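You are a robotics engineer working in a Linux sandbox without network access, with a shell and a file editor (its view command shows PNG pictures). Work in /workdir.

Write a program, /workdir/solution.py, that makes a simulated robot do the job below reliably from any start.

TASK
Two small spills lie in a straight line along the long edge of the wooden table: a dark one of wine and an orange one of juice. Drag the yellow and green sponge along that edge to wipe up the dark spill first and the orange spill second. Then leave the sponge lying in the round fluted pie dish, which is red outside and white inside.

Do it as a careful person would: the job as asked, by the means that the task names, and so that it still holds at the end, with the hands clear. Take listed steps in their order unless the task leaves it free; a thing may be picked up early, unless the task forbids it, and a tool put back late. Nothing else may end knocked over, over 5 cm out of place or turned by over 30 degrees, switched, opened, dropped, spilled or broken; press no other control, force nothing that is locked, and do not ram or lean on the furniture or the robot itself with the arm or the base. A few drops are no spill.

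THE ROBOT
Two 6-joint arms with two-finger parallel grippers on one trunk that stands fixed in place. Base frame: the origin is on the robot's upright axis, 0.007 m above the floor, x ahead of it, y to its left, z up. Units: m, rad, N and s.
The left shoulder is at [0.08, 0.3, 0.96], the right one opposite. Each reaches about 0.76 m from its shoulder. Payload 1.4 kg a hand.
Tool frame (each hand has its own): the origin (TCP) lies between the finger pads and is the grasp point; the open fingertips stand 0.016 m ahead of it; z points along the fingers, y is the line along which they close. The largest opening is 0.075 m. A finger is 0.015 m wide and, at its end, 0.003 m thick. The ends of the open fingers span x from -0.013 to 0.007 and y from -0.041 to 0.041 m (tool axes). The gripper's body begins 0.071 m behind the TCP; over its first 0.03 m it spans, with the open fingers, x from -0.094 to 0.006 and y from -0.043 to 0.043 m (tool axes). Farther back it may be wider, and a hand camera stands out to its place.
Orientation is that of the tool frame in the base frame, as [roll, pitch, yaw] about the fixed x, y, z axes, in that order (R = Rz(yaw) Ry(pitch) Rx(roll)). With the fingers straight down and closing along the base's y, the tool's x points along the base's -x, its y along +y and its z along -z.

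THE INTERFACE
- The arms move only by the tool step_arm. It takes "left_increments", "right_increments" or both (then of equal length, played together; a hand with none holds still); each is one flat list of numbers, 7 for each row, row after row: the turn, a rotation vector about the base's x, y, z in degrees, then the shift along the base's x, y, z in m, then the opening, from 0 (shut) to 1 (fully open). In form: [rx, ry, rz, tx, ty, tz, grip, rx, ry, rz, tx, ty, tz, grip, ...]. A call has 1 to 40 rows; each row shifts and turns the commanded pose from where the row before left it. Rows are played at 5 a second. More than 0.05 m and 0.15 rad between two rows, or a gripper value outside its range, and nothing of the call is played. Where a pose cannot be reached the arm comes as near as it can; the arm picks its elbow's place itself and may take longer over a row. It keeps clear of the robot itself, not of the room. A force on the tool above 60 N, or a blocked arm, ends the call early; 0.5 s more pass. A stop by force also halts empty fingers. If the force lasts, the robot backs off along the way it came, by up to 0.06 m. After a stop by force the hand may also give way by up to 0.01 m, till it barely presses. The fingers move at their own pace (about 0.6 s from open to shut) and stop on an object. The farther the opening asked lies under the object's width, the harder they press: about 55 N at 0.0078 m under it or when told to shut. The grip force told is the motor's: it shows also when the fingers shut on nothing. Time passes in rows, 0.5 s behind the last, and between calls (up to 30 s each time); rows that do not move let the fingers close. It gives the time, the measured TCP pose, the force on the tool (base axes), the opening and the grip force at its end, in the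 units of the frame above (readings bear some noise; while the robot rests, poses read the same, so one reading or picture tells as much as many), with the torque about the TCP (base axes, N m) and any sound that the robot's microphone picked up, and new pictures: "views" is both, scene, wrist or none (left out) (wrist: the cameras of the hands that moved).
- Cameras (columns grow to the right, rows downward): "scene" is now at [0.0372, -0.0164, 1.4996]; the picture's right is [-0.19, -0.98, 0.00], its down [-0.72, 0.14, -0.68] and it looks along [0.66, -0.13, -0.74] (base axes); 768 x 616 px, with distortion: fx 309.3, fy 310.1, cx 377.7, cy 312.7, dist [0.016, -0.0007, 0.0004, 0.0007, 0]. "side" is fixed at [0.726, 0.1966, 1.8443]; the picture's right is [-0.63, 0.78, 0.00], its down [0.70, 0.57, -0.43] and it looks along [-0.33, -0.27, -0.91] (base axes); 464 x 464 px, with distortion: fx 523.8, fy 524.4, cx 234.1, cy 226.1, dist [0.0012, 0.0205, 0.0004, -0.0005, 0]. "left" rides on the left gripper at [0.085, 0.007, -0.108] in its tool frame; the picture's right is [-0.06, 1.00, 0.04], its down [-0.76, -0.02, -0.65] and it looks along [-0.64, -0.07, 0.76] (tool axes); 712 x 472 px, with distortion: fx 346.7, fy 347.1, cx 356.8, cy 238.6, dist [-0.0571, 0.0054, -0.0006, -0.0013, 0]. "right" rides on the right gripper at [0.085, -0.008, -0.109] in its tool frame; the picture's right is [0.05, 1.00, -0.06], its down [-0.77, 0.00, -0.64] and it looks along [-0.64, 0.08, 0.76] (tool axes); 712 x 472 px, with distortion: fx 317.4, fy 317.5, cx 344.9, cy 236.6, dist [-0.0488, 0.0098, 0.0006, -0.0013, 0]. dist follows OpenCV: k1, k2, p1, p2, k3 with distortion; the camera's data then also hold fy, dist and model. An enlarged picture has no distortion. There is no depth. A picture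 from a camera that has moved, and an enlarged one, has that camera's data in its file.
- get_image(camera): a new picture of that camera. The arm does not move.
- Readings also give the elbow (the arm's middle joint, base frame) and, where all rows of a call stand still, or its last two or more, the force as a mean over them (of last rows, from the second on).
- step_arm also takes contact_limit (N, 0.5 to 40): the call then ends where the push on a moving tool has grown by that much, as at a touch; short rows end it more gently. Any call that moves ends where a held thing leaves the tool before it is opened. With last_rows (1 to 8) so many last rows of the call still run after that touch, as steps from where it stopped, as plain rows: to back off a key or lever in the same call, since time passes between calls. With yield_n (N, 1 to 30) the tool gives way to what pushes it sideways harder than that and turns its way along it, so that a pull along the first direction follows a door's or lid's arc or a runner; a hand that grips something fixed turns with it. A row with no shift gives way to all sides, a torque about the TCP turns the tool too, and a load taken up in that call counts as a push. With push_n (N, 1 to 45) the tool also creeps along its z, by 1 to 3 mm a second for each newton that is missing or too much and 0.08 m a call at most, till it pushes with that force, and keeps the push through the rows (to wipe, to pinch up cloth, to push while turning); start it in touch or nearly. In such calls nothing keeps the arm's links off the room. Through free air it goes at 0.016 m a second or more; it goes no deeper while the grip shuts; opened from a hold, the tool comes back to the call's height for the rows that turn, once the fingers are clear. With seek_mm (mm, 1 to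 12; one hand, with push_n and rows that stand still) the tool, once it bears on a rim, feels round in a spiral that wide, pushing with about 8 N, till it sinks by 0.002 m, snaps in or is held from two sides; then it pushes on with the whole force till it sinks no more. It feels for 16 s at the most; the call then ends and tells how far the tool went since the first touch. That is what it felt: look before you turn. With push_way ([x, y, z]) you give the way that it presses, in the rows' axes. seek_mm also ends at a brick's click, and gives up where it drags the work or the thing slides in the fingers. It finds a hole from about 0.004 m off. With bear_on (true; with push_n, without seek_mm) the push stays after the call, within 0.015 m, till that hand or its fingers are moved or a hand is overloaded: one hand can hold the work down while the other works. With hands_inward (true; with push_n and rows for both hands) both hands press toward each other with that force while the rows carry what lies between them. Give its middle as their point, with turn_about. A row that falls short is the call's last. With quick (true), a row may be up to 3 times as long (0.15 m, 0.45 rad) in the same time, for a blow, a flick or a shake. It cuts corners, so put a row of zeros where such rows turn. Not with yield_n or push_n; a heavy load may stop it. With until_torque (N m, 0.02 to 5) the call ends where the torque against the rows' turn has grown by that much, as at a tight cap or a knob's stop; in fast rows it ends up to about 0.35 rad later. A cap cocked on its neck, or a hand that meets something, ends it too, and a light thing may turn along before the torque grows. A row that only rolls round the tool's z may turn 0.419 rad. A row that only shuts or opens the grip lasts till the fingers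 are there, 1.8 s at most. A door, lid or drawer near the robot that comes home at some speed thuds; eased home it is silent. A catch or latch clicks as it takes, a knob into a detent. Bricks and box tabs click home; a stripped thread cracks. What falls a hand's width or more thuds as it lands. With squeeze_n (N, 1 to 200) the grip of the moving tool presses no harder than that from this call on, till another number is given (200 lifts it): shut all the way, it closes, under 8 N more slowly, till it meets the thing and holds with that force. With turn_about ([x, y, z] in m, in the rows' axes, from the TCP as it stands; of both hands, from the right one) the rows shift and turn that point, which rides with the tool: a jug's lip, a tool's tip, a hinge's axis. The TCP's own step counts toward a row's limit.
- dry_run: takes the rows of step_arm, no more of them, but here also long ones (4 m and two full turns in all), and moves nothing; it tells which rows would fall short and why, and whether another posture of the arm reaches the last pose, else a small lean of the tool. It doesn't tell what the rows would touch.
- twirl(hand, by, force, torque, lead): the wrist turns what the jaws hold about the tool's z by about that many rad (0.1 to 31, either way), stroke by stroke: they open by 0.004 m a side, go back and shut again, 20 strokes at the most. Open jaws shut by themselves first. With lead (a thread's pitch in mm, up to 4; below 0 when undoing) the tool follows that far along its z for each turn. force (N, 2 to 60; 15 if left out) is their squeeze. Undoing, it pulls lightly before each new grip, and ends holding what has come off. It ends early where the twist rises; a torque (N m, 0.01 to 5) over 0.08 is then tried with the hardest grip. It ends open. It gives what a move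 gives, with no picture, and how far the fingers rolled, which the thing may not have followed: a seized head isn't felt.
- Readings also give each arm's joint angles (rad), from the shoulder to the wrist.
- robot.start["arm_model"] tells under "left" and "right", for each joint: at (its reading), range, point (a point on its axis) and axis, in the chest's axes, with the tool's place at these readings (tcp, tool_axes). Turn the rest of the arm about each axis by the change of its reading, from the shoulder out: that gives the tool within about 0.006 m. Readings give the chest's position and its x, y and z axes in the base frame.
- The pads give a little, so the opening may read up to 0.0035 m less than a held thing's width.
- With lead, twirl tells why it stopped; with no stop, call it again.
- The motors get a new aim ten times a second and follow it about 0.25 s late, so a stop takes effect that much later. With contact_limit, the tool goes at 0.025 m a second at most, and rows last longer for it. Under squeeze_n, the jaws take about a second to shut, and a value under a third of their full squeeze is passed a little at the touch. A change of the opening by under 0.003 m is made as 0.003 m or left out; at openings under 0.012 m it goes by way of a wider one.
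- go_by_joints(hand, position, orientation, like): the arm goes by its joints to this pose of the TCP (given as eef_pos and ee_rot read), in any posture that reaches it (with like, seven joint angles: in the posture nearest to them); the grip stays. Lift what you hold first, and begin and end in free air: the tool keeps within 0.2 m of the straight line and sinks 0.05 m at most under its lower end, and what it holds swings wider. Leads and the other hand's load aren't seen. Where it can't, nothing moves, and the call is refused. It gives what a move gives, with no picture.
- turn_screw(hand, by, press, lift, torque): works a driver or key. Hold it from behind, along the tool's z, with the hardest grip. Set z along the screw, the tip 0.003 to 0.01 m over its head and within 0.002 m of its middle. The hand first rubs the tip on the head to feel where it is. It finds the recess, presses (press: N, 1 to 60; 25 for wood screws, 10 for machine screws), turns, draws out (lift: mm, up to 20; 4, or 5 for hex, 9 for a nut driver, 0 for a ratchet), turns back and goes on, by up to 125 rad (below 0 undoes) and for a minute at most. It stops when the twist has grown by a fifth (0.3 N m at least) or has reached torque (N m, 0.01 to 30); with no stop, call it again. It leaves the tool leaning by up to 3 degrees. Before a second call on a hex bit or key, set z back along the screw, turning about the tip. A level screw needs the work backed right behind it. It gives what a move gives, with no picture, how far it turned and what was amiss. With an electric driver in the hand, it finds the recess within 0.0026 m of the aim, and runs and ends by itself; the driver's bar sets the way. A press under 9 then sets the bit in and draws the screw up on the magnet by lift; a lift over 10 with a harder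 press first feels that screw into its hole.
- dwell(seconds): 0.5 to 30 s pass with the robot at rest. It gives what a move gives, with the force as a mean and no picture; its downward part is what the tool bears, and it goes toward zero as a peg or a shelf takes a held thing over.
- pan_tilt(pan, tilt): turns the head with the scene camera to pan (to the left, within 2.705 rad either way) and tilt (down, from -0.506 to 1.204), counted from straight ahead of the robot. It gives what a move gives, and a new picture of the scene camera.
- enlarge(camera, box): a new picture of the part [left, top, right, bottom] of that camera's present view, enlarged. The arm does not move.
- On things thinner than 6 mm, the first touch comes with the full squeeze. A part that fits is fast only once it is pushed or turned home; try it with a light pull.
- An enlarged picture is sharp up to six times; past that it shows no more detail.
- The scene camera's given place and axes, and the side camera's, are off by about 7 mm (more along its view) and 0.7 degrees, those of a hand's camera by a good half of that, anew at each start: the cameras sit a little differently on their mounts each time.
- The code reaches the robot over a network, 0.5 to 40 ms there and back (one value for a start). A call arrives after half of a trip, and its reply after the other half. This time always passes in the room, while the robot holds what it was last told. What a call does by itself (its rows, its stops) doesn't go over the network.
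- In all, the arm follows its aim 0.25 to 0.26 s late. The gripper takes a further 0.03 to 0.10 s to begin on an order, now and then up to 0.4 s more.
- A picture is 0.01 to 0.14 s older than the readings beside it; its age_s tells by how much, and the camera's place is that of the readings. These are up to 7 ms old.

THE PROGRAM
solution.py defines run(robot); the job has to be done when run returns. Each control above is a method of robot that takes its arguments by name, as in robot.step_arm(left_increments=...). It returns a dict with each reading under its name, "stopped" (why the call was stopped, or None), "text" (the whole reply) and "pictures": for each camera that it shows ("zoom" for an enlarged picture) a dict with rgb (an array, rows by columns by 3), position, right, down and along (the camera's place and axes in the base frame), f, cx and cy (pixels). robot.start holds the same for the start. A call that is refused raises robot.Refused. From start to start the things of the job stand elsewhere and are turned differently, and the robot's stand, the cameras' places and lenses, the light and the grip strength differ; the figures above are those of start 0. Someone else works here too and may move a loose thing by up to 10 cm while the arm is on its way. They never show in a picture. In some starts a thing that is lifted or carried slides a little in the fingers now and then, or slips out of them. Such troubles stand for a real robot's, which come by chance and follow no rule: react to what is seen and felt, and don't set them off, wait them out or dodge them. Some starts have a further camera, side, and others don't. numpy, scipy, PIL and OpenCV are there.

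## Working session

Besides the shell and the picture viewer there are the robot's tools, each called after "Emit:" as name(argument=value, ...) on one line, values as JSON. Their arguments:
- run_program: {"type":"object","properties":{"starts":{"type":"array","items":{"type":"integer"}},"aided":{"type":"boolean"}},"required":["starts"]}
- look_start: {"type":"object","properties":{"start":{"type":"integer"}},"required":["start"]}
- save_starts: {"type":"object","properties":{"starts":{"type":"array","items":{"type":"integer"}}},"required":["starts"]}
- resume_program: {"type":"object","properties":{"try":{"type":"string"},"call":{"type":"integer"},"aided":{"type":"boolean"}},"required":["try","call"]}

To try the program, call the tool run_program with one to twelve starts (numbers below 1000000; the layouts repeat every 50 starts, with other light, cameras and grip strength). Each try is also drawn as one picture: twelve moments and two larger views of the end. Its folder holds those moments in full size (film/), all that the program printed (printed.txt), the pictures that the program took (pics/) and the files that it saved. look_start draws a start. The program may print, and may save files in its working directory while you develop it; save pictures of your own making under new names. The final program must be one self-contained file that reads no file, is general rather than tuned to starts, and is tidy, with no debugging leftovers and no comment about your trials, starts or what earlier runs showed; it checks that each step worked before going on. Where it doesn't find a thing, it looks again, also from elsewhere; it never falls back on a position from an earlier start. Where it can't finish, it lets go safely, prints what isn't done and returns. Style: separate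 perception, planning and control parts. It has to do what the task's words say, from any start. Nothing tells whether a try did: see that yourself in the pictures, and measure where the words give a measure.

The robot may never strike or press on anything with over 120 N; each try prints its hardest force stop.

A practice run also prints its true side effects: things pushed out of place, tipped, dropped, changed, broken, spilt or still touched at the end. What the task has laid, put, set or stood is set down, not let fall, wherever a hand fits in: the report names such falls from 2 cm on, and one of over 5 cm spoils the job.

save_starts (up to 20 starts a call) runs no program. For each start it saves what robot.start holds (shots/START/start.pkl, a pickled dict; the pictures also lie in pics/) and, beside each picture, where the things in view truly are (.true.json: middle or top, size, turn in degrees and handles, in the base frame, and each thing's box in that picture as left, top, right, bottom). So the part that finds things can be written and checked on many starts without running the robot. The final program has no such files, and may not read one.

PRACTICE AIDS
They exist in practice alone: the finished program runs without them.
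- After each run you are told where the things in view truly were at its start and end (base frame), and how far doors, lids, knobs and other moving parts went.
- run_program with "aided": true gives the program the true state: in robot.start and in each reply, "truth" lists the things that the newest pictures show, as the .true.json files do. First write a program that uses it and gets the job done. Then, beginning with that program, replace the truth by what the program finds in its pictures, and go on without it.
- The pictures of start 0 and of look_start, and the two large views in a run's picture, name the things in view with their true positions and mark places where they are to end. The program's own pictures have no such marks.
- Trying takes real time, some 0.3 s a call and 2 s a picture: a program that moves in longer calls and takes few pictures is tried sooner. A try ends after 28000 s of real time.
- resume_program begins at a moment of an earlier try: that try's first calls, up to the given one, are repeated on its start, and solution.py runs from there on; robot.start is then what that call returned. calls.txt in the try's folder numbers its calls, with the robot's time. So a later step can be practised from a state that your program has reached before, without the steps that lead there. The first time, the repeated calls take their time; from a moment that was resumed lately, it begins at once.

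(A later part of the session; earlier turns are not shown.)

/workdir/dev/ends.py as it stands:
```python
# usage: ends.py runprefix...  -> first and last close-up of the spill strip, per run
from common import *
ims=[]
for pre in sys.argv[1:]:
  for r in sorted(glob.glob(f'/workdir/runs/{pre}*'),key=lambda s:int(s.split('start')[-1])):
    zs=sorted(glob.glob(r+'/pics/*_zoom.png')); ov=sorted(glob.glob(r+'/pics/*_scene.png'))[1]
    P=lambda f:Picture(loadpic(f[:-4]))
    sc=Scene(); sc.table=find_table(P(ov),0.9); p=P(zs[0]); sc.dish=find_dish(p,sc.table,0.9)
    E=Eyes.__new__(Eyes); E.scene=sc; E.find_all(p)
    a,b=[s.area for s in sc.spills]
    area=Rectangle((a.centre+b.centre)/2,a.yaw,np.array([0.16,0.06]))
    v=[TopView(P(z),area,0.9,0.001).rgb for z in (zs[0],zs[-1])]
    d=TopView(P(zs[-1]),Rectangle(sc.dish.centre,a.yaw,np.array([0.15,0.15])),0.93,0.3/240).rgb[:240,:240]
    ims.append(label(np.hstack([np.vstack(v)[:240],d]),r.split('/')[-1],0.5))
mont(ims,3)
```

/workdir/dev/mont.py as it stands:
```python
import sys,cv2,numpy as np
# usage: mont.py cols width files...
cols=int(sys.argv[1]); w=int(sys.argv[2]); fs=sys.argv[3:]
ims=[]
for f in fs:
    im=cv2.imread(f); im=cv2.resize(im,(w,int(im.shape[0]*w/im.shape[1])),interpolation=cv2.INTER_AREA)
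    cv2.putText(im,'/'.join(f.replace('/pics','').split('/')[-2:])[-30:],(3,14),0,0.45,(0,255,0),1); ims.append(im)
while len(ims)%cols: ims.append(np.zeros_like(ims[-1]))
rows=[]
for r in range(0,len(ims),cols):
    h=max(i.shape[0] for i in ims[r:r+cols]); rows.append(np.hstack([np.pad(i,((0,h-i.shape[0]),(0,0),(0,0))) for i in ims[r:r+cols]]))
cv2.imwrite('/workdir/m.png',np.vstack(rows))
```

View /workdir/m.png

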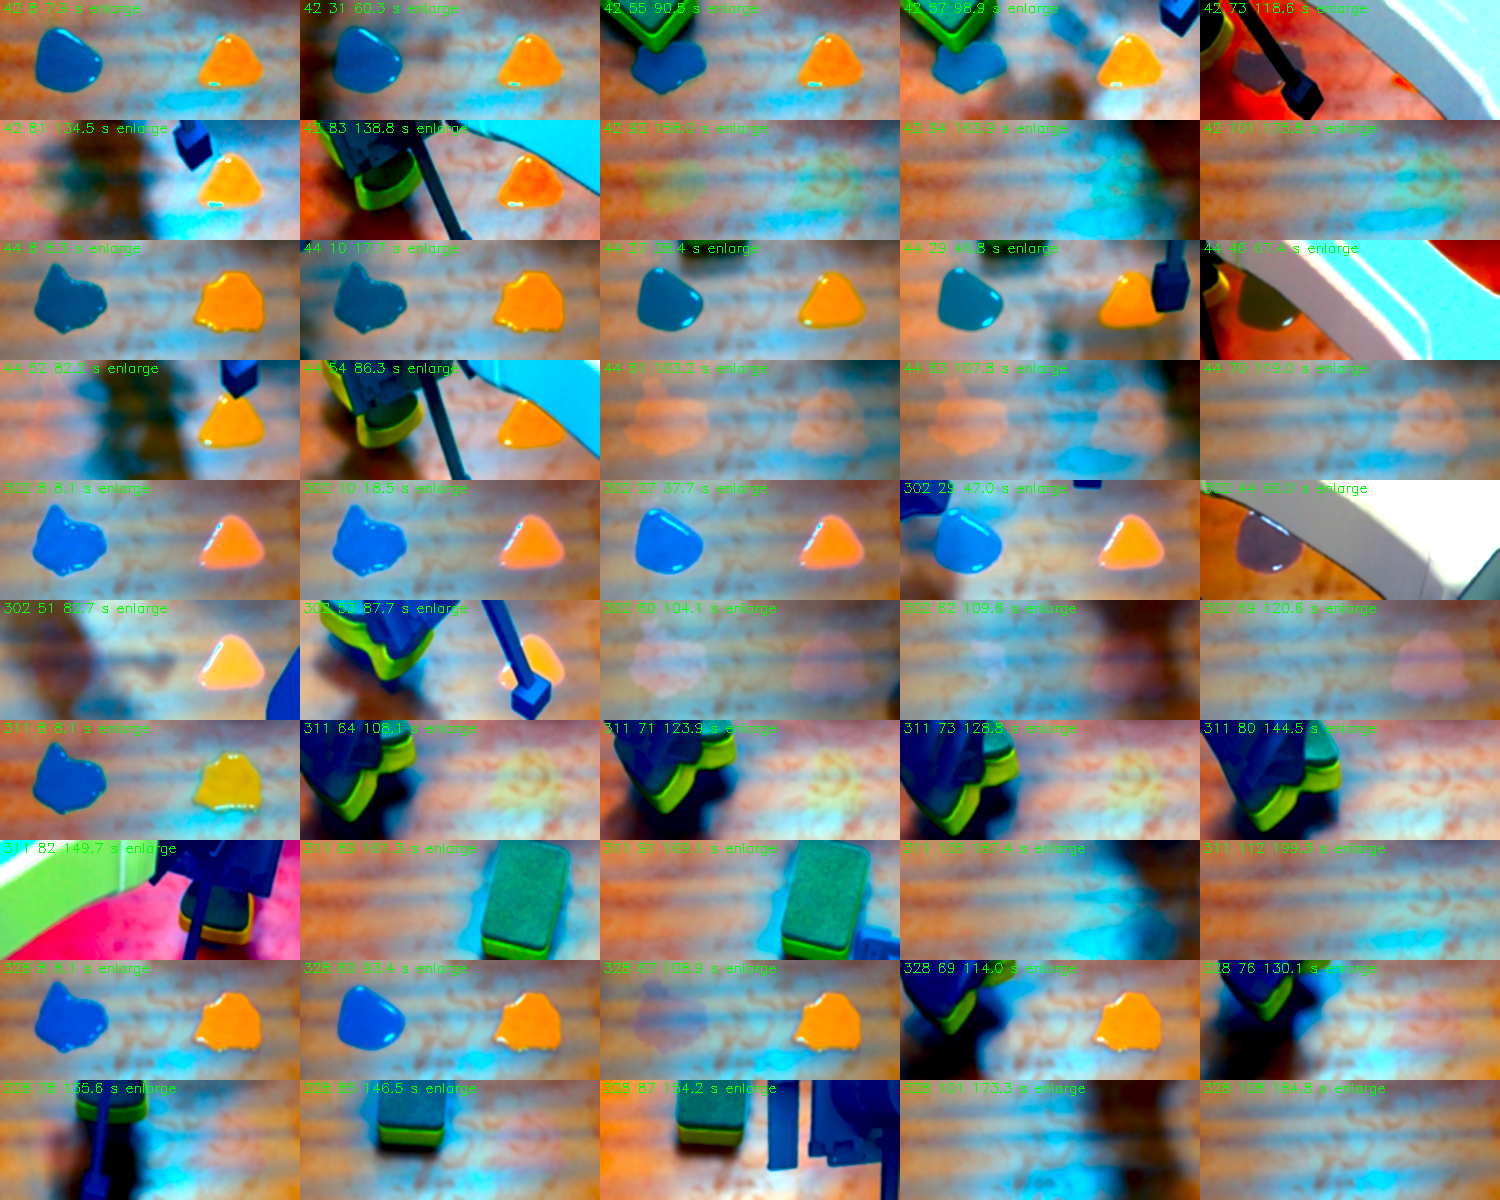

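Emit:
run_program(starts=[7036,8137,9238,10339,11406,12512,13618,14724,15830,16931,17008,18142], aided=false)

```text
start 7036: the program ran to its end; ended at 154 s after 91 calls; force stops 0; side effects: none; picture: runs/047_start7036/film.png
truly, at the start (base frame, m): sponge middle [0.56, 0.018, 0.913]; pie dish middle [0.644, 0.221, 0.92], turned 175.0 degrees; wine glass middle [0.479, 0.473, 0.95], turned 42.0 degrees; wine glass middle [0.669, -0.181, 0.95], turned 145.0 degrees
truly, at the end (base frame, m): sponge middle [0.594, 0.215, 0.92]; pie dish middle [0.644, 0.221, 0.92], turned 175.0 degrees; wine glass middle [0.479, 0.473, 0.95], turned 42.0 degrees
The wine is wiped up.
The juice is wiped up.
The sponge lies in the pie dish.

start 8137: the program ran to its end; ended at 129 s after 67 calls; force stops 0; side effects: none; picture: runs/047_start8137/film.png
truly, at the start (base frame, m): sponge middle [0.577, -0.027, 0.915]; pie dish middle [0.649, 0.169, 0.921], turned 178.0 degrees; wine glass middle [0.535, 0.446, 0.951], turned 62.0 degrees; wine glass middle [0.612, -0.208, 0.951], turned 99.0 degrees
truly, at the end (base frame, m): sponge middle [0.624, 0.173, 0.922]; pie dish middle [0.649, 0.169, 0.921], turned 178.0 degrees; wine glass middle [0.535, 0.446, 0.951], turned 62.0 degrees
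The wine is wiped up.
The juice is wiped up.
The sponge lies in the pie dish.

start 9238: the program ran to its end; ended at 85 s after 49 calls; force stops 0; side effects: none; picture: runs/047_start9238/film.png
truly, at the start (base frame, m): sponge middle [0.596, -0.25, 0.919]; pie dish middle [0.638, -0.009, 0.926], turned 71.0 degrees; wine glass middle [0.49, 0.145, 0.955], turned 134.0 degrees; wine glass middle [0.551, -0.398, 0.955], turned 90.0 degrees
truly, at the end (base frame, m): sponge middle [0.613, -0.025, 0.926]; pie dish middle [0.638, -0.009, 0.926], turned 71.0 degrees; wine glass middle [0.551, -0.398, 0.955], turned 90.0 degrees
The wine is wiped up.
The juice is wiped up.
The sponge lies in the pie dish.

start 10339: the program ran to its end; ended at 122 s after 71 calls; force stops 0; side effects: none; picture: runs/047_start10339/film.png
truly, at the start (base frame, m): sponge middle [0.599, -0.068, 0.912]; pie dish middle [0.589, 0.247, 0.919], turned -16.0 degrees; wine glass middle [0.494, 0.432, 0.948], turned 139.0 degrees; wine glass middle [0.649, -0.167, 0.948], turned 97.0 degrees
truly, at the end (base frame, m): sponge middle [0.581, 0.253, 0.919]; pie dish middle [0.589, 0.247, 0.919], turned -16.0 degrees; wine glass middle [0.494, 0.432, 0.948], turned 139.0 degrees
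The wine is wiped up.
The juice is wiped up.
The sponge lies in the pie dish.

start 11406: the program ran to its end; ended at 145 s after 98 calls; force stops 0; side effects: none; picture: runs/047_start11406/film.png
truly, at the start (base frame, m): sponge middle [0.609, 0.137, 0.922]; pie dish middle [0.413, -0.187, 0.928], turned 77.0 degrees; wine glass middle [0.5, 0.186, 0.958], turned -72.0 degrees; wine glass middle [0.532, -0.351, 0.958], turned -100.0 degrees
truly, at the end (base frame, m): sponge middle [0.388, -0.193, 0.929]; pie dish middle [0.413, -0.187, 0.928], turned 77.0 degrees; wine glass middle [0.532, -0.351, 0.958], turned -100.0 degrees
Setback: the hand has no room at the sponge.
The wine is wiped up.
The juice is wiped up.
The sponge lies in the pie dish.

start 12512: the program ran to its end; ended at 159 s after 105 calls; force stops 0; side effects: none; picture: runs/047_start12512/film.png
truly, at the start (base frame, m): sponge middle [0.359, 0.1, 0.921]; pie dish middle [0.421, -0.162, 0.927], turned -12.0 degrees; wine glass middle [0.517, 0.204, 0.957], turned -53.0 degrees; wine glass middle [0.561, -0.434, 0.957], turned -96.0 degrees
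truly, at the end (base frame, m): sponge middle [0.397, -0.175, 0.928]; pie dish middle [0.421, -0.162, 0.927], turned -12.0 degrees; wine glass middle [0.561, -0.434, 0.957], turned -96.0 degrees
The wine is wiped up.
The juice is wiped up.
The sponge lies in the pie dish.

start 13618: the program ran to its end; ended at 307 s after 183 calls; force stops 0; side effects: none; picture: runs/047_start13618/film.png
truly, at the start (base frame, m): sponge middle [0.824, -0.159, 0.92]; pie dish middle [0.815, 0.118, 0.928], turned 83.0 degrees; wine glass middle [0.612, 0.353, 0.956], turned 141.0 degrees; wine glass middle [0.738, -0.257, 0.956], turned 136.0 degrees
truly, at the end (base frame, m): sponge middle [0.771, 0.126, 0.928]; pie dish middle [0.811, 0.121, 0.928], turned 83.0 degrees
Setback: the hand's camera does not show the sponge where it was.
Setback: the sponge lies at the limit of the arms' reach.
Setback: the hand has no room at the sponge.
The wine is wiped up.
The juice is wiped up.
The sponge lies in the pie dish.

start 14724: the program ran to its end; ended at 171 s after 117 calls; force stops 0; side effects: none; picture: runs/047_start14724/film.png
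truly, at the start (base frame, m): sponge middle [0.399, 0.057, 0.908]; pie dish middle [0.468, -0.215, 0.915], turned 89.0 degrees; wine glass middle [0.509, 0.204, 0.944], turned -90.0 degrees; wine glass middle [0.627, -0.379, 0.944], turned -83.0 degrees
truly, at the end (base frame, m): sponge middle [0.436, -0.224, 0.915]; pie dish middle [0.468, -0.215, 0.915], turned 89.0 degrees; wine glass middle [0.509, 0.204, 0.944], turned -90.0 degrees
The wine is wiped up.
The juice is wiped up.
The sponge lies in the pie dish.

start 15830: the program ran to its end; ended at 337 s after 260 calls; force stops 0; side effects: sponge tipped; picture: runs/047_start15830/film.png
truly, at the start (base frame, m): sponge middle [0.427, 0.121, 0.91]; pie dish middle [0.505, -0.082, 0.916], turned 93.0 degrees; wine glass middle [0.471, 0.321, 0.946], turned -60.0 degrees; wine glass middle [0.64, -0.252, 0.946], turned -68.0 degrees
truly, at the end (base frame, m): sponge middle [0.732, 0.01, 0.926]; pie dish middle [0.506, -0.063, 0.916], turned 96.0 degrees; wine glass middle [0.471, 0.321, 0.946], turned -60.0 degrees
The wine is wiped up.
Setback: the sponge could not be found.
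Setback: the sponge could not be found.
Setback: the sponge could not be found.
Setback: the sponge could not be found.
Setback: the sponge could not be found.
Setback: the sponge could not be found.
Setback: the sponge could not be found.
Setback: the sponge could not be found.
Setback: the sponge could not be found.
Setback: the sponge could not be found.
Setback: the sponge could not be found.
Setback: the sponge could not be found.
Not done: wiping up the juice.
Not done: leaving the sponge in the pie dish.

start 16931: the program ran to its end; ended at 210 s after 132 calls; force stops 0; side effects: none; picture: runs/047_start16931/film.png
truly, at the start (base frame, m): sponge middle [0.384, 0.268, 0.916]; pie dish middle [0.506, -0.031, 0.923], turned -7.0 degrees; wine glass middle [0.44, 0.4, 0.952], turned -47.0 degrees; wine glass middle [0.687, -0.156, 0.952], turned -25.0 degrees
truly, at the end (base frame, m): sponge middle [0.502, -0.021, 0.923]; pie dish middle [0.506, -0.031, 0.923], turned -7.0 degrees; wine glass middle [0.44, 0.4, 0.952], turned -47.0 degrees
The wine is wiped up.
The juice is wiped up.
The sponge lies in the pie dish.

start 17008: the program ran to its end; ended at 196 s after 124 calls; force stops 0; side effects: none; picture: runs/047_start17008/film.png
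truly, at the start (base frame, m): sponge middle [0.608, -0.243, 0.913]; pie dish middle [0.796, 0.057, 0.919], turned -1.0 degrees; wine glass middle [0.653, 0.34, 0.949], turned 41.0 degrees; wine glass middle [0.755, -0.336, 0.949], turned 93.0 degrees
truly, at the end (base frame, m): sponge middle [0.746, 0.078, 0.92]; pie dish middle [0.795, 0.057, 0.919], turned -1.0 degrees
The wine is wiped up.
The juice is wiped up.
The sponge lies in the pie dish.

start 18142: the program ran to its end; ended at 211 s after 120 calls; force stops 0; side effects: none; picture: runs/047_start18142/film.png
truly, at the start (base frame, m): sponge middle [0.748, -0.086, 0.92]; pie dish middle [0.675, 0.122, 0.926], turned -103.0 degrees; wine glass middle [0.513, 0.277, 0.957], turned 65.0 degrees; wine glass middle [0.621, -0.251, 0.957], turned 68.0 degrees
truly, at the end (base frame, m): sponge middle [0.65, 0.121, 0.927]; pie dish middle [0.676, 0.122, 0.926], turned -103.0 degrees; wine glass middle [0.513, 0.277, 0.957], turned 65.0 degrees
The wine is wiped up.
The juice is wiped up.
The sponge lies in the pie dish.
```

```bash
cd /workdir && cmp solution.py solution_046.py && ls runs/047_start15830/pics/*.png | sed 's/.*\///; s/.png//' | head -70 | tr '\n' ' '; echo; sed -n 1,156p runs/047_start15830/calls.txt | awk '{printf "%s:%s:%s ", $1,$2,substr($4,1,4)}'
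```

```text
000_left 000_right 000_scene 000_side 001_left 004_right 008_scene 009_zoom 012_zoom 013_left 017_left 021_left 023_left 030_zoom 033_zoom 037_left 041_left 056_zoom 061_left 064_zoom 067_zoom 071_left 074_left 085_zoom 090_left 093_zoom 096_zoom 100_left 102_left 113_zoom 120_zoom 123_zoom 127_left 131_zoom 134_zoom 141_left 145_left 147_left 149_left 151_left 153_left 155_left 161_zoom 164_zoom 167_left 175_left 180_zoom 181_scene 182_zoom 183_scene 184_zoom 185_scene 186_zoom 187_scene 188_zoom 189_zoom 190_scene 191_zoom 192_scene 193_zoom 194_scene 195_zoom 196_scene 197_zoom 198_zoom 199_scene 200_zoom 201_scene 202_zoom 203_scene 
1:0.1:get_ 2:3.2:step 3:3.9:go_b 4:4.0:get_ 5:7.0:step 6:7.7:go_b 7:7.8:get_ 8:8.1:enla 9:17.8:step 10:17.8:enla 11:17.9:get_ 12:19.8:step 13:20.9:step 14:21.8:step 15:21.9:get_ 16:23.8:step 17:25.5:step 18:25.6:get_ 19:27.0:step 20:27.0:get_ 21:28.2:step 22:30.0:step 23:34.5:step 24:35.2:go_b 25:35.2:enla 26:43.2:step 27:43.2:enla 28:44.8:step 29:46.3:step 30:47.3:step 31:47.3:get_ 32:48.8:step 33:49.8:step 34:49.8:get_ 35:50.9:step 36:52.2:step 37:53.6:step 38:54.5:step 39:56.2:step 40:56.9:go_b 41:58.3:step 42:59.9:step 43:60.6:go_b 44:61.4:step 45:67.2:step 46:67.2:enla 47:69.1:step 48:70.6:step 49:73.2:step 50:73.2:get_ 51:76.7:step 52:77.5:go_b 53:77.5:enla 54:87.2:step 55:87.3:enla 56:89.1:step 57:90.6:step 58:91.6:step 59:91.6:get_ 60:93.2:step 61:93.2:get_ 62:94.4:step 63:95.5:step 64:96.9:step 65:98.4:step 66:100.1:step 67:100.9:go_b 68:101.8:step 69:107.8:step 70:107.8:enla 71:109.7:step 72:111.0:step 73:113.8:step 74:113.8:get_ 75:117.5:step 76:118.2:go_b 77:118.3:enla 78:127.5:step 79:127.5:enla 80:129.1:step 81:130.6:step 82:131.6:step 83:131.6:get_ 84:133.2:step 85:133.2:get_ 86:134.5:step 87:135.7:step 88:137.0:step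 89:138.1:step 90:138.8:go_b 91:140.2:step 92:141.5:step 93:148.7:step 94:148.7:enla 95:150.8:step 96:155.7:step 97:157.1:step 98:158.6:step 99:161.1:step 100:161.1:enla 101:166.7:step 102:166.7:enla 103:168.8:step 104:170.1:step 105:172.7:step 106:172.7:get_ 107:177.3:step 108:178.1:go_b 109:178.1:enla 110:187.8:step 111:187.8:enla 112:189.2:step 113:190.8:step 114:191.8:step 115:192.7:step 116:193.7:step 117:194.6:step 118:194.7:get_ 119:196.9:step 120:199.1:step 121:199.1:get_ 122:200.7:step 123:200.8:get_ 124:202.4:step 125:202.4:get_ 126:204.0:step 127:204.1:get_ 128:205.7:step 129:205.7:get_ 130:207.3:step 131:207.4:get_ 132:208.6:step 133:210.3:step 134:215.8:step 135:216.6:go_b 136:216.6:enla 137:226.1:step 138:226.2:enla 139:228.4:step 140:229.5:step 141:229.6:get_ 142:232.6:step 143:234.9:step 144:236.6:step 145:238.2:step 146:239.7:step 147:241.2:step 148:241.3:get_ 149:242.7:step 150:244.3:step 151:249.7:step 152:250.5:go_b 153:250.5:enla 154:251.7:pan_ 155:252.1:enla 156:253.5:pan_ 
```

View /workdir/runs/047_start15830/film.png

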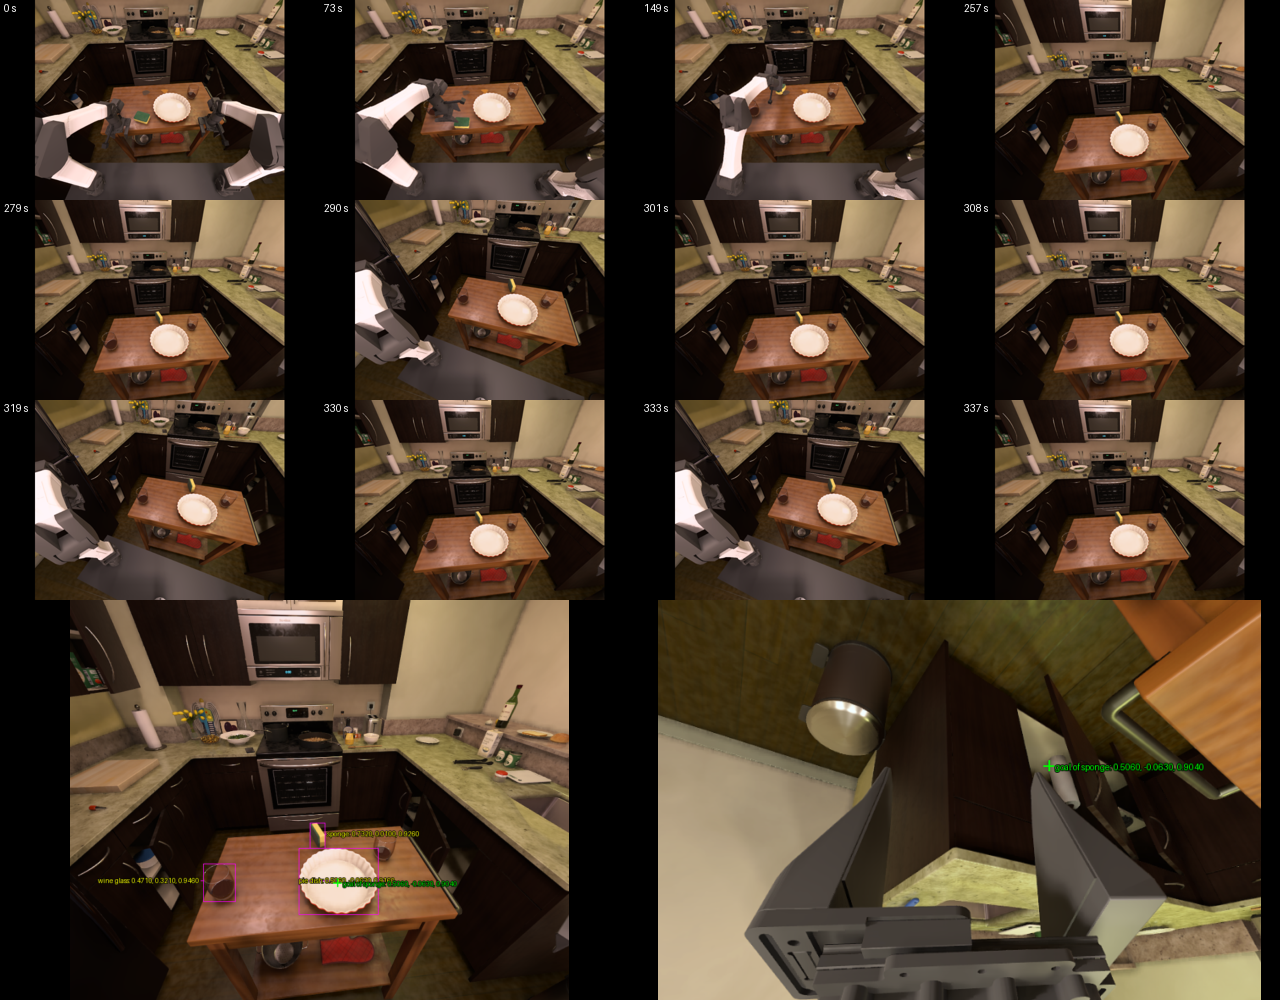

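```bash
cd /workdir && cat src/*.py | diff - solution.py && echo same && python dev/ends.py 047 && ls runs | tail -14 && ls runs/047_start15830 runs/047_start15830/pics && cat runs/047_start15830/printed.txt
```

```text
same
046_start48
046_start49
047_start10339
047_start11406
047_start12512
047_start13618
047_start14724
047_start15830
047_start16931
047_start17008
047_start18142
047_start7036
047_start8137
047_start9238
runs/047_start15830:
calls.txt
film
film.png
pics
printed.txt
solution.py

runs/047_start15830/pics:
000_left.json
000_left.png
000_right.json
000_right.png
000_scene.json
000_scene.png
000_side.json
000_side.png
001_left.json
001_left.png
004_right.json
004_right.png
008_scene.json
008_scene.png
009_zoom.json
009_zoom.png
012_zoom.json
012_zoom.png
013_left.json
013_left.png
017_left.json
017_left.png
021_left.json
021_left.png
023_left.json
023_left.png
030_zoom.json
030_zoom.png
033_zoom.json
033_zoom.png
037_left.json
037_left.png
041_left.json
041_left.png
056_zoom.json
056_zoom.png
061_left.json
061_left.png
064_zoom.json
064_zoom.png
067_zoom.json
067_zoom.png
071_left.json
071_left.png
074_left.json
074_left.png
085_zoom.json
085_zoom.png
090_left.json
090_left.png
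093_zoom.json
093_zoom.png
096_zoom.json
096_zoom.png
100_left.json
100_left.png
102_left.json
102_left.png
113_zoom.json
113_zoom.png
120_zoom.json
120_zoom.png
123_zoom.json
123_zoom.png
127_left.json
127_left.png
131_zoom.json
131_zoom.png
134_zoom.json
134_zoom.png
141_left.json
141_left.png
145_left.json
145_left.png
147_left.json
147_left.png
149_left.json
149_left.png
151_left.json
151_left.png
153_left.json
153_left.png
155_left.json
155_left.png
161_zoom.json
161_zoom.png
164_zoom.json
164_zoom.png
167_left.json
167_left.png
175_left.json
175_left.png
180_zoom.json
180_zoom.png
181_scene.json
181_scene.png
182_zoom.json
182_zoom.png
183_scene.json
183_scene.png
184_zoom.json
184_zoom.png
185_scene.json
185_scene.png
186_zoom.json
186_zoom.png
187_scene.json
187_scene.png
188_zoom.json
188_zoom.png
189_zoom.json
189_zoom.png
190_scene.json
190_scene.png
191_zoom.json
191_zoom.png
192_scene.json
192_scene.png
193_zoom.json
193_zoom.png
194_scene.json
194_scene.png
195_zoom.json
195_zoom.png
196_scene.json
196_scene.png
197_zoom.json
197_zoom.png
198_zoom.json
198_zoom.png
199_scene.json
199_scene.png
200_zoom.json
200_zoom.png
201_scene.json
201_scene.png
202_zoom.json
202_zoom.png
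203_scene.json
203_scene.png
204_zoom.json
204_zoom.png
205_scene.json
205_scene.png
206_zoom.json
206_zoom.png
207_zoom.json
207_zoom.png
208_scene.json
208_scene.png
209_zoom.json
209_zoom.png
210_scene.json
210_scene.png
211_zoom.json
211_zoom.png
212_scene.json
212_scene.png
213_zoom.json
213_zoom.png
214_scene.json
214_scene.png
215_zoom.json
215_zoom.png
216_zoom.json
216_zoom.png
217_scene.json
217_scene.png
218_zoom.json
218_zoom.png
219_scene.json
219_scene.png
220_zoom.json
220_zoom.png
221_scene.json
221_scene.png
222_zoom.json
222_zoom.png
223_scene.json
223_scene.png
224_zoom.json
224_zoom.png
225_zoom.json
225_zoom.png
226_scene.json
226_scene.png
227_zoom.json
227_zoom.png
228_scene.json
228_scene.png
229_zoom.json
229_zoom.png
230_scene.json
230_scene.png
231_zoom.json
231_zoom.png
232_scene.json
232_scene.png
233_zoom.json
233_zoom.png
234_zoom.json
234_zoom.png
235_scene.json
235_scene.png
236_zoom.json
236_zoom.png
237_scene.json
237_scene.png
238_zoom.json
238_zoom.png
239_scene.json
239_scene.png
240_zoom.json
240_zoom.png
241_scene.json
241_scene.png
242_zoom.json
242_zoom.png
243_zoom.json
243_zoom.png
244_scene.json
244_scene.png
245_zoom.json
245_zoom.png
246_scene.json
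246_scene.png
247_zoom.json
247_zoom.png
248_scene.json
248_scene.png
249_zoom.json
249_zoom.png
250_scene.json
250_scene.png
251_zoom.json
251_zoom.png
252_zoom.json
252_zoom.png
253_scene.json
253_scene.png
254_zoom.json
254_zoom.png
255_scene.json
255_scene.png
256_zoom.json
256_zoom.png
257_scene.json
257_scene.png
258_zoom.json
258_zoom.png
259_scene.json
259_scene.png
260_zoom.json
260_zoom.png
261_zoom.json
261_zoom.png
262_scene.json
262_scene.png
263_zoom.json
263_zoom.png
264_scene.json
264_scene.png
265_zoom.json
265_zoom.png
266_scene.json
266_scene.png
267_zoom.json
267_zoom.png
268_scene.json
268_scene.png
269_zoom.json
269_zoom.png
270_zoom.json
270_zoom.png
271_scene.json
271_scene.png
272_zoom.json
272_zoom.png
273_scene.json
273_scene.png
274_zoom.json
274_zoom.png
275_scene.json
275_scene.png
276_zoom.json
276_zoom.png
277_scene.json
277_scene.png
278_zoom.json
278_zoom.png
279_zoom.json
279_zoom.png
280_scene.json
280_scene.png
281_zoom.json
281_zoom.png
282_scene.json
282_scene.png
283_zoom.json
283_zoom.png
284_scene.json
284_scene.png
285_zoom.json
285_zoom.png
286_scene.json
286_scene.png
287_zoom.json
287_zoom.png
The wine is wiped up.
Setback: the sponge could not be found.
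Setback: the sponge could not be found.
Setback: the sponge could not be found.
Setback: the sponge could not be found.
Setback: the sponge could not be found.
Setback: the sponge could not be found.
Setback: the sponge could not be found.
Setback: the sponge could not be found.
Setback: the sponge could not be found.
Setback: the sponge could not be found.
Setback: the sponge could not be found.
Setback: the sponge could not be found.
Not done: wiping up the juice.
Not done: leaving the sponge in the pie dish.
```

View /workdir/m.png

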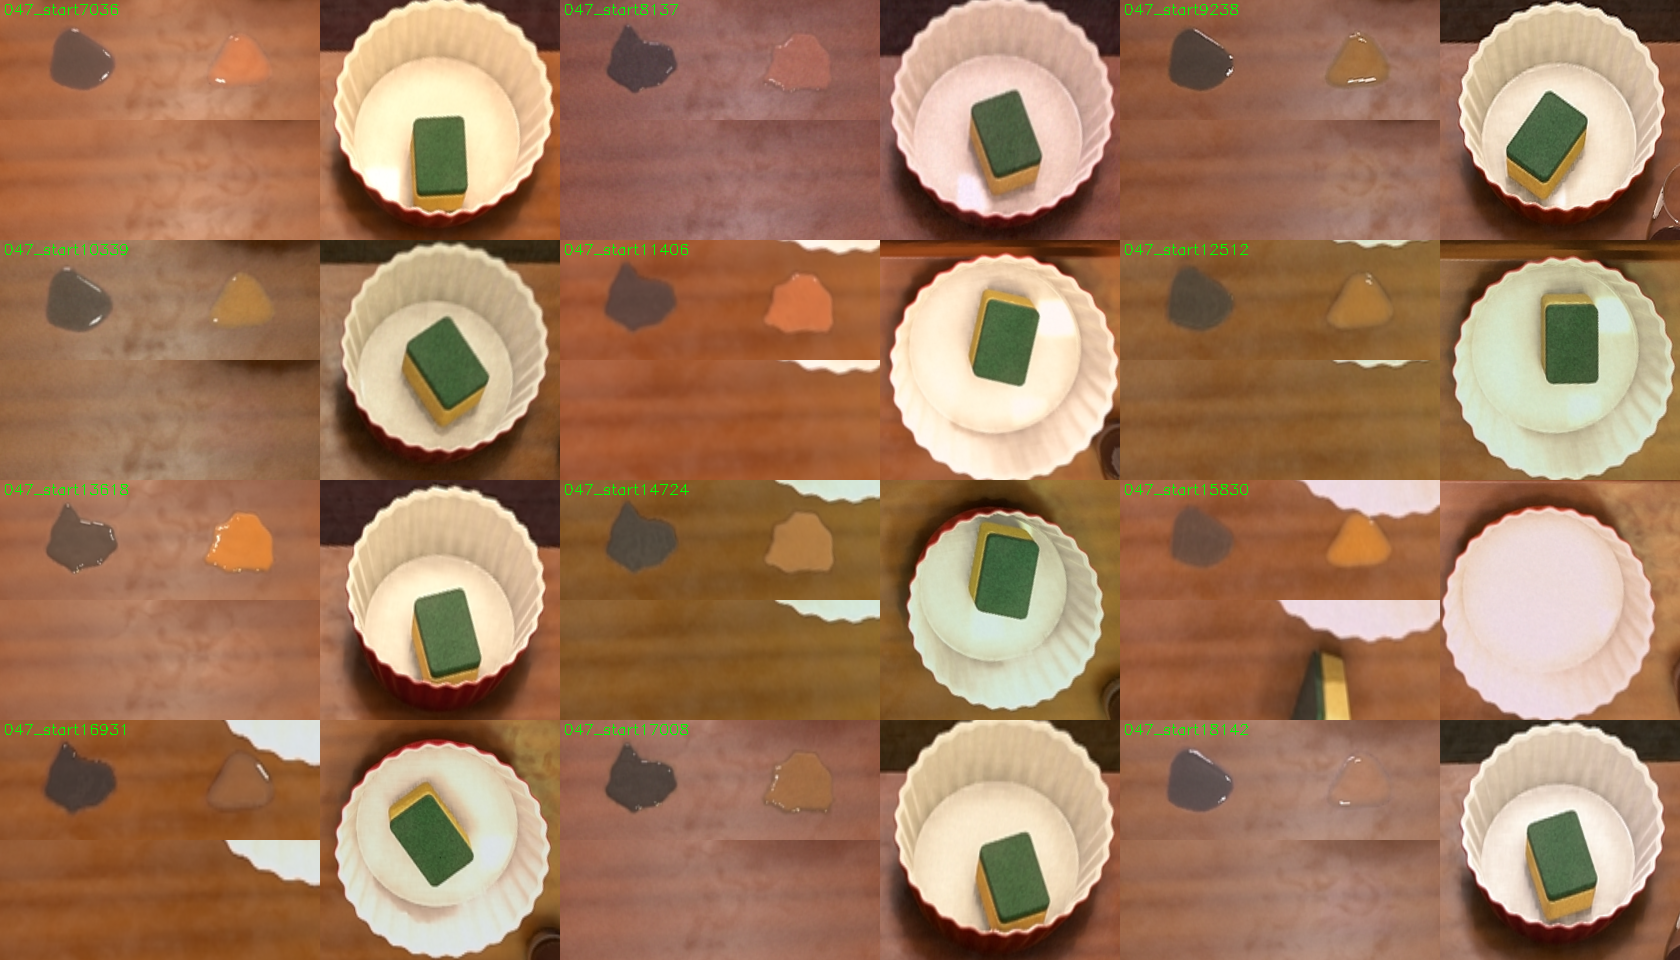

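```bash
cd /workdir && P=runs/047_start15830/pics; python dev/mont.py 4 420 $P/131_zoom.png $P/134_zoom.png $P/141_left.png $P/145_left.png $P/147_left.png $P/149_left.png $P/151_left.png $P/153_left.png $P/155_left.png $P/161_zoom.png $P/164_zoom.png $P/167_left.png $P/175_left.png $P/180_zoom.png; sed -n 128,182p runs/047_start15830/calls.txt | cut -c1-220
```

```text
128 205.7 s step_arm
129 205.7 s get_image
130 207.3 s step_arm
131 207.4 s get_image
132 208.6 s step_arm
133 210.3 s step_arm
134 215.8 s step_arm
135 216.6 s go_by_joints
136 216.6 s enlarge
137 226.1 s step_arm
138 226.2 s enlarge
139 228.4 s step_arm
140 229.5 s step_arm
141 229.6 s get_image
142 232.6 s step_arm
143 234.9 s step_arm
144 236.6 s step_arm
145 238.2 s step_arm
146 239.7 s step_arm
147 241.2 s step_arm
148 241.3 s get_image
149 242.7 s step_arm
150 244.3 s step_arm
151 249.7 s step_arm
152 250.5 s go_by_joints
153 250.5 s enlarge
154 251.7 s pan_tilt
155 252.1 s enlarge
156 253.5 s pan_tilt
157 253.9 s enlarge
158 255.5 s pan_tilt
159 255.9 s enlarge
160 257.3 s pan_tilt
161 257.7 s enlarge
162 257.8 s enlarge
163 259.1 s pan_tilt
164 259.5 s enlarge
165 260.8 s pan_tilt
166 261.2 s enlarge
167 262.8 s pan_tilt
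168 263.2 s enlarge
169 264.6 s pan_tilt
170 265.0 s enlarge
171 265.1 s enlarge
172 266.4 s pan_tilt
173 266.9 s enlarge
174 268.2 s pan_tilt
175 268.6 s enlarge
176 270.2 s pan_tilt
177 270.7 s enlarge
178 272.1 s pan_tilt
179 272.5 s enlarge
180 272.6 s enlarge
181 273.9 s pan_tilt
182 274.3 s enlarge
```

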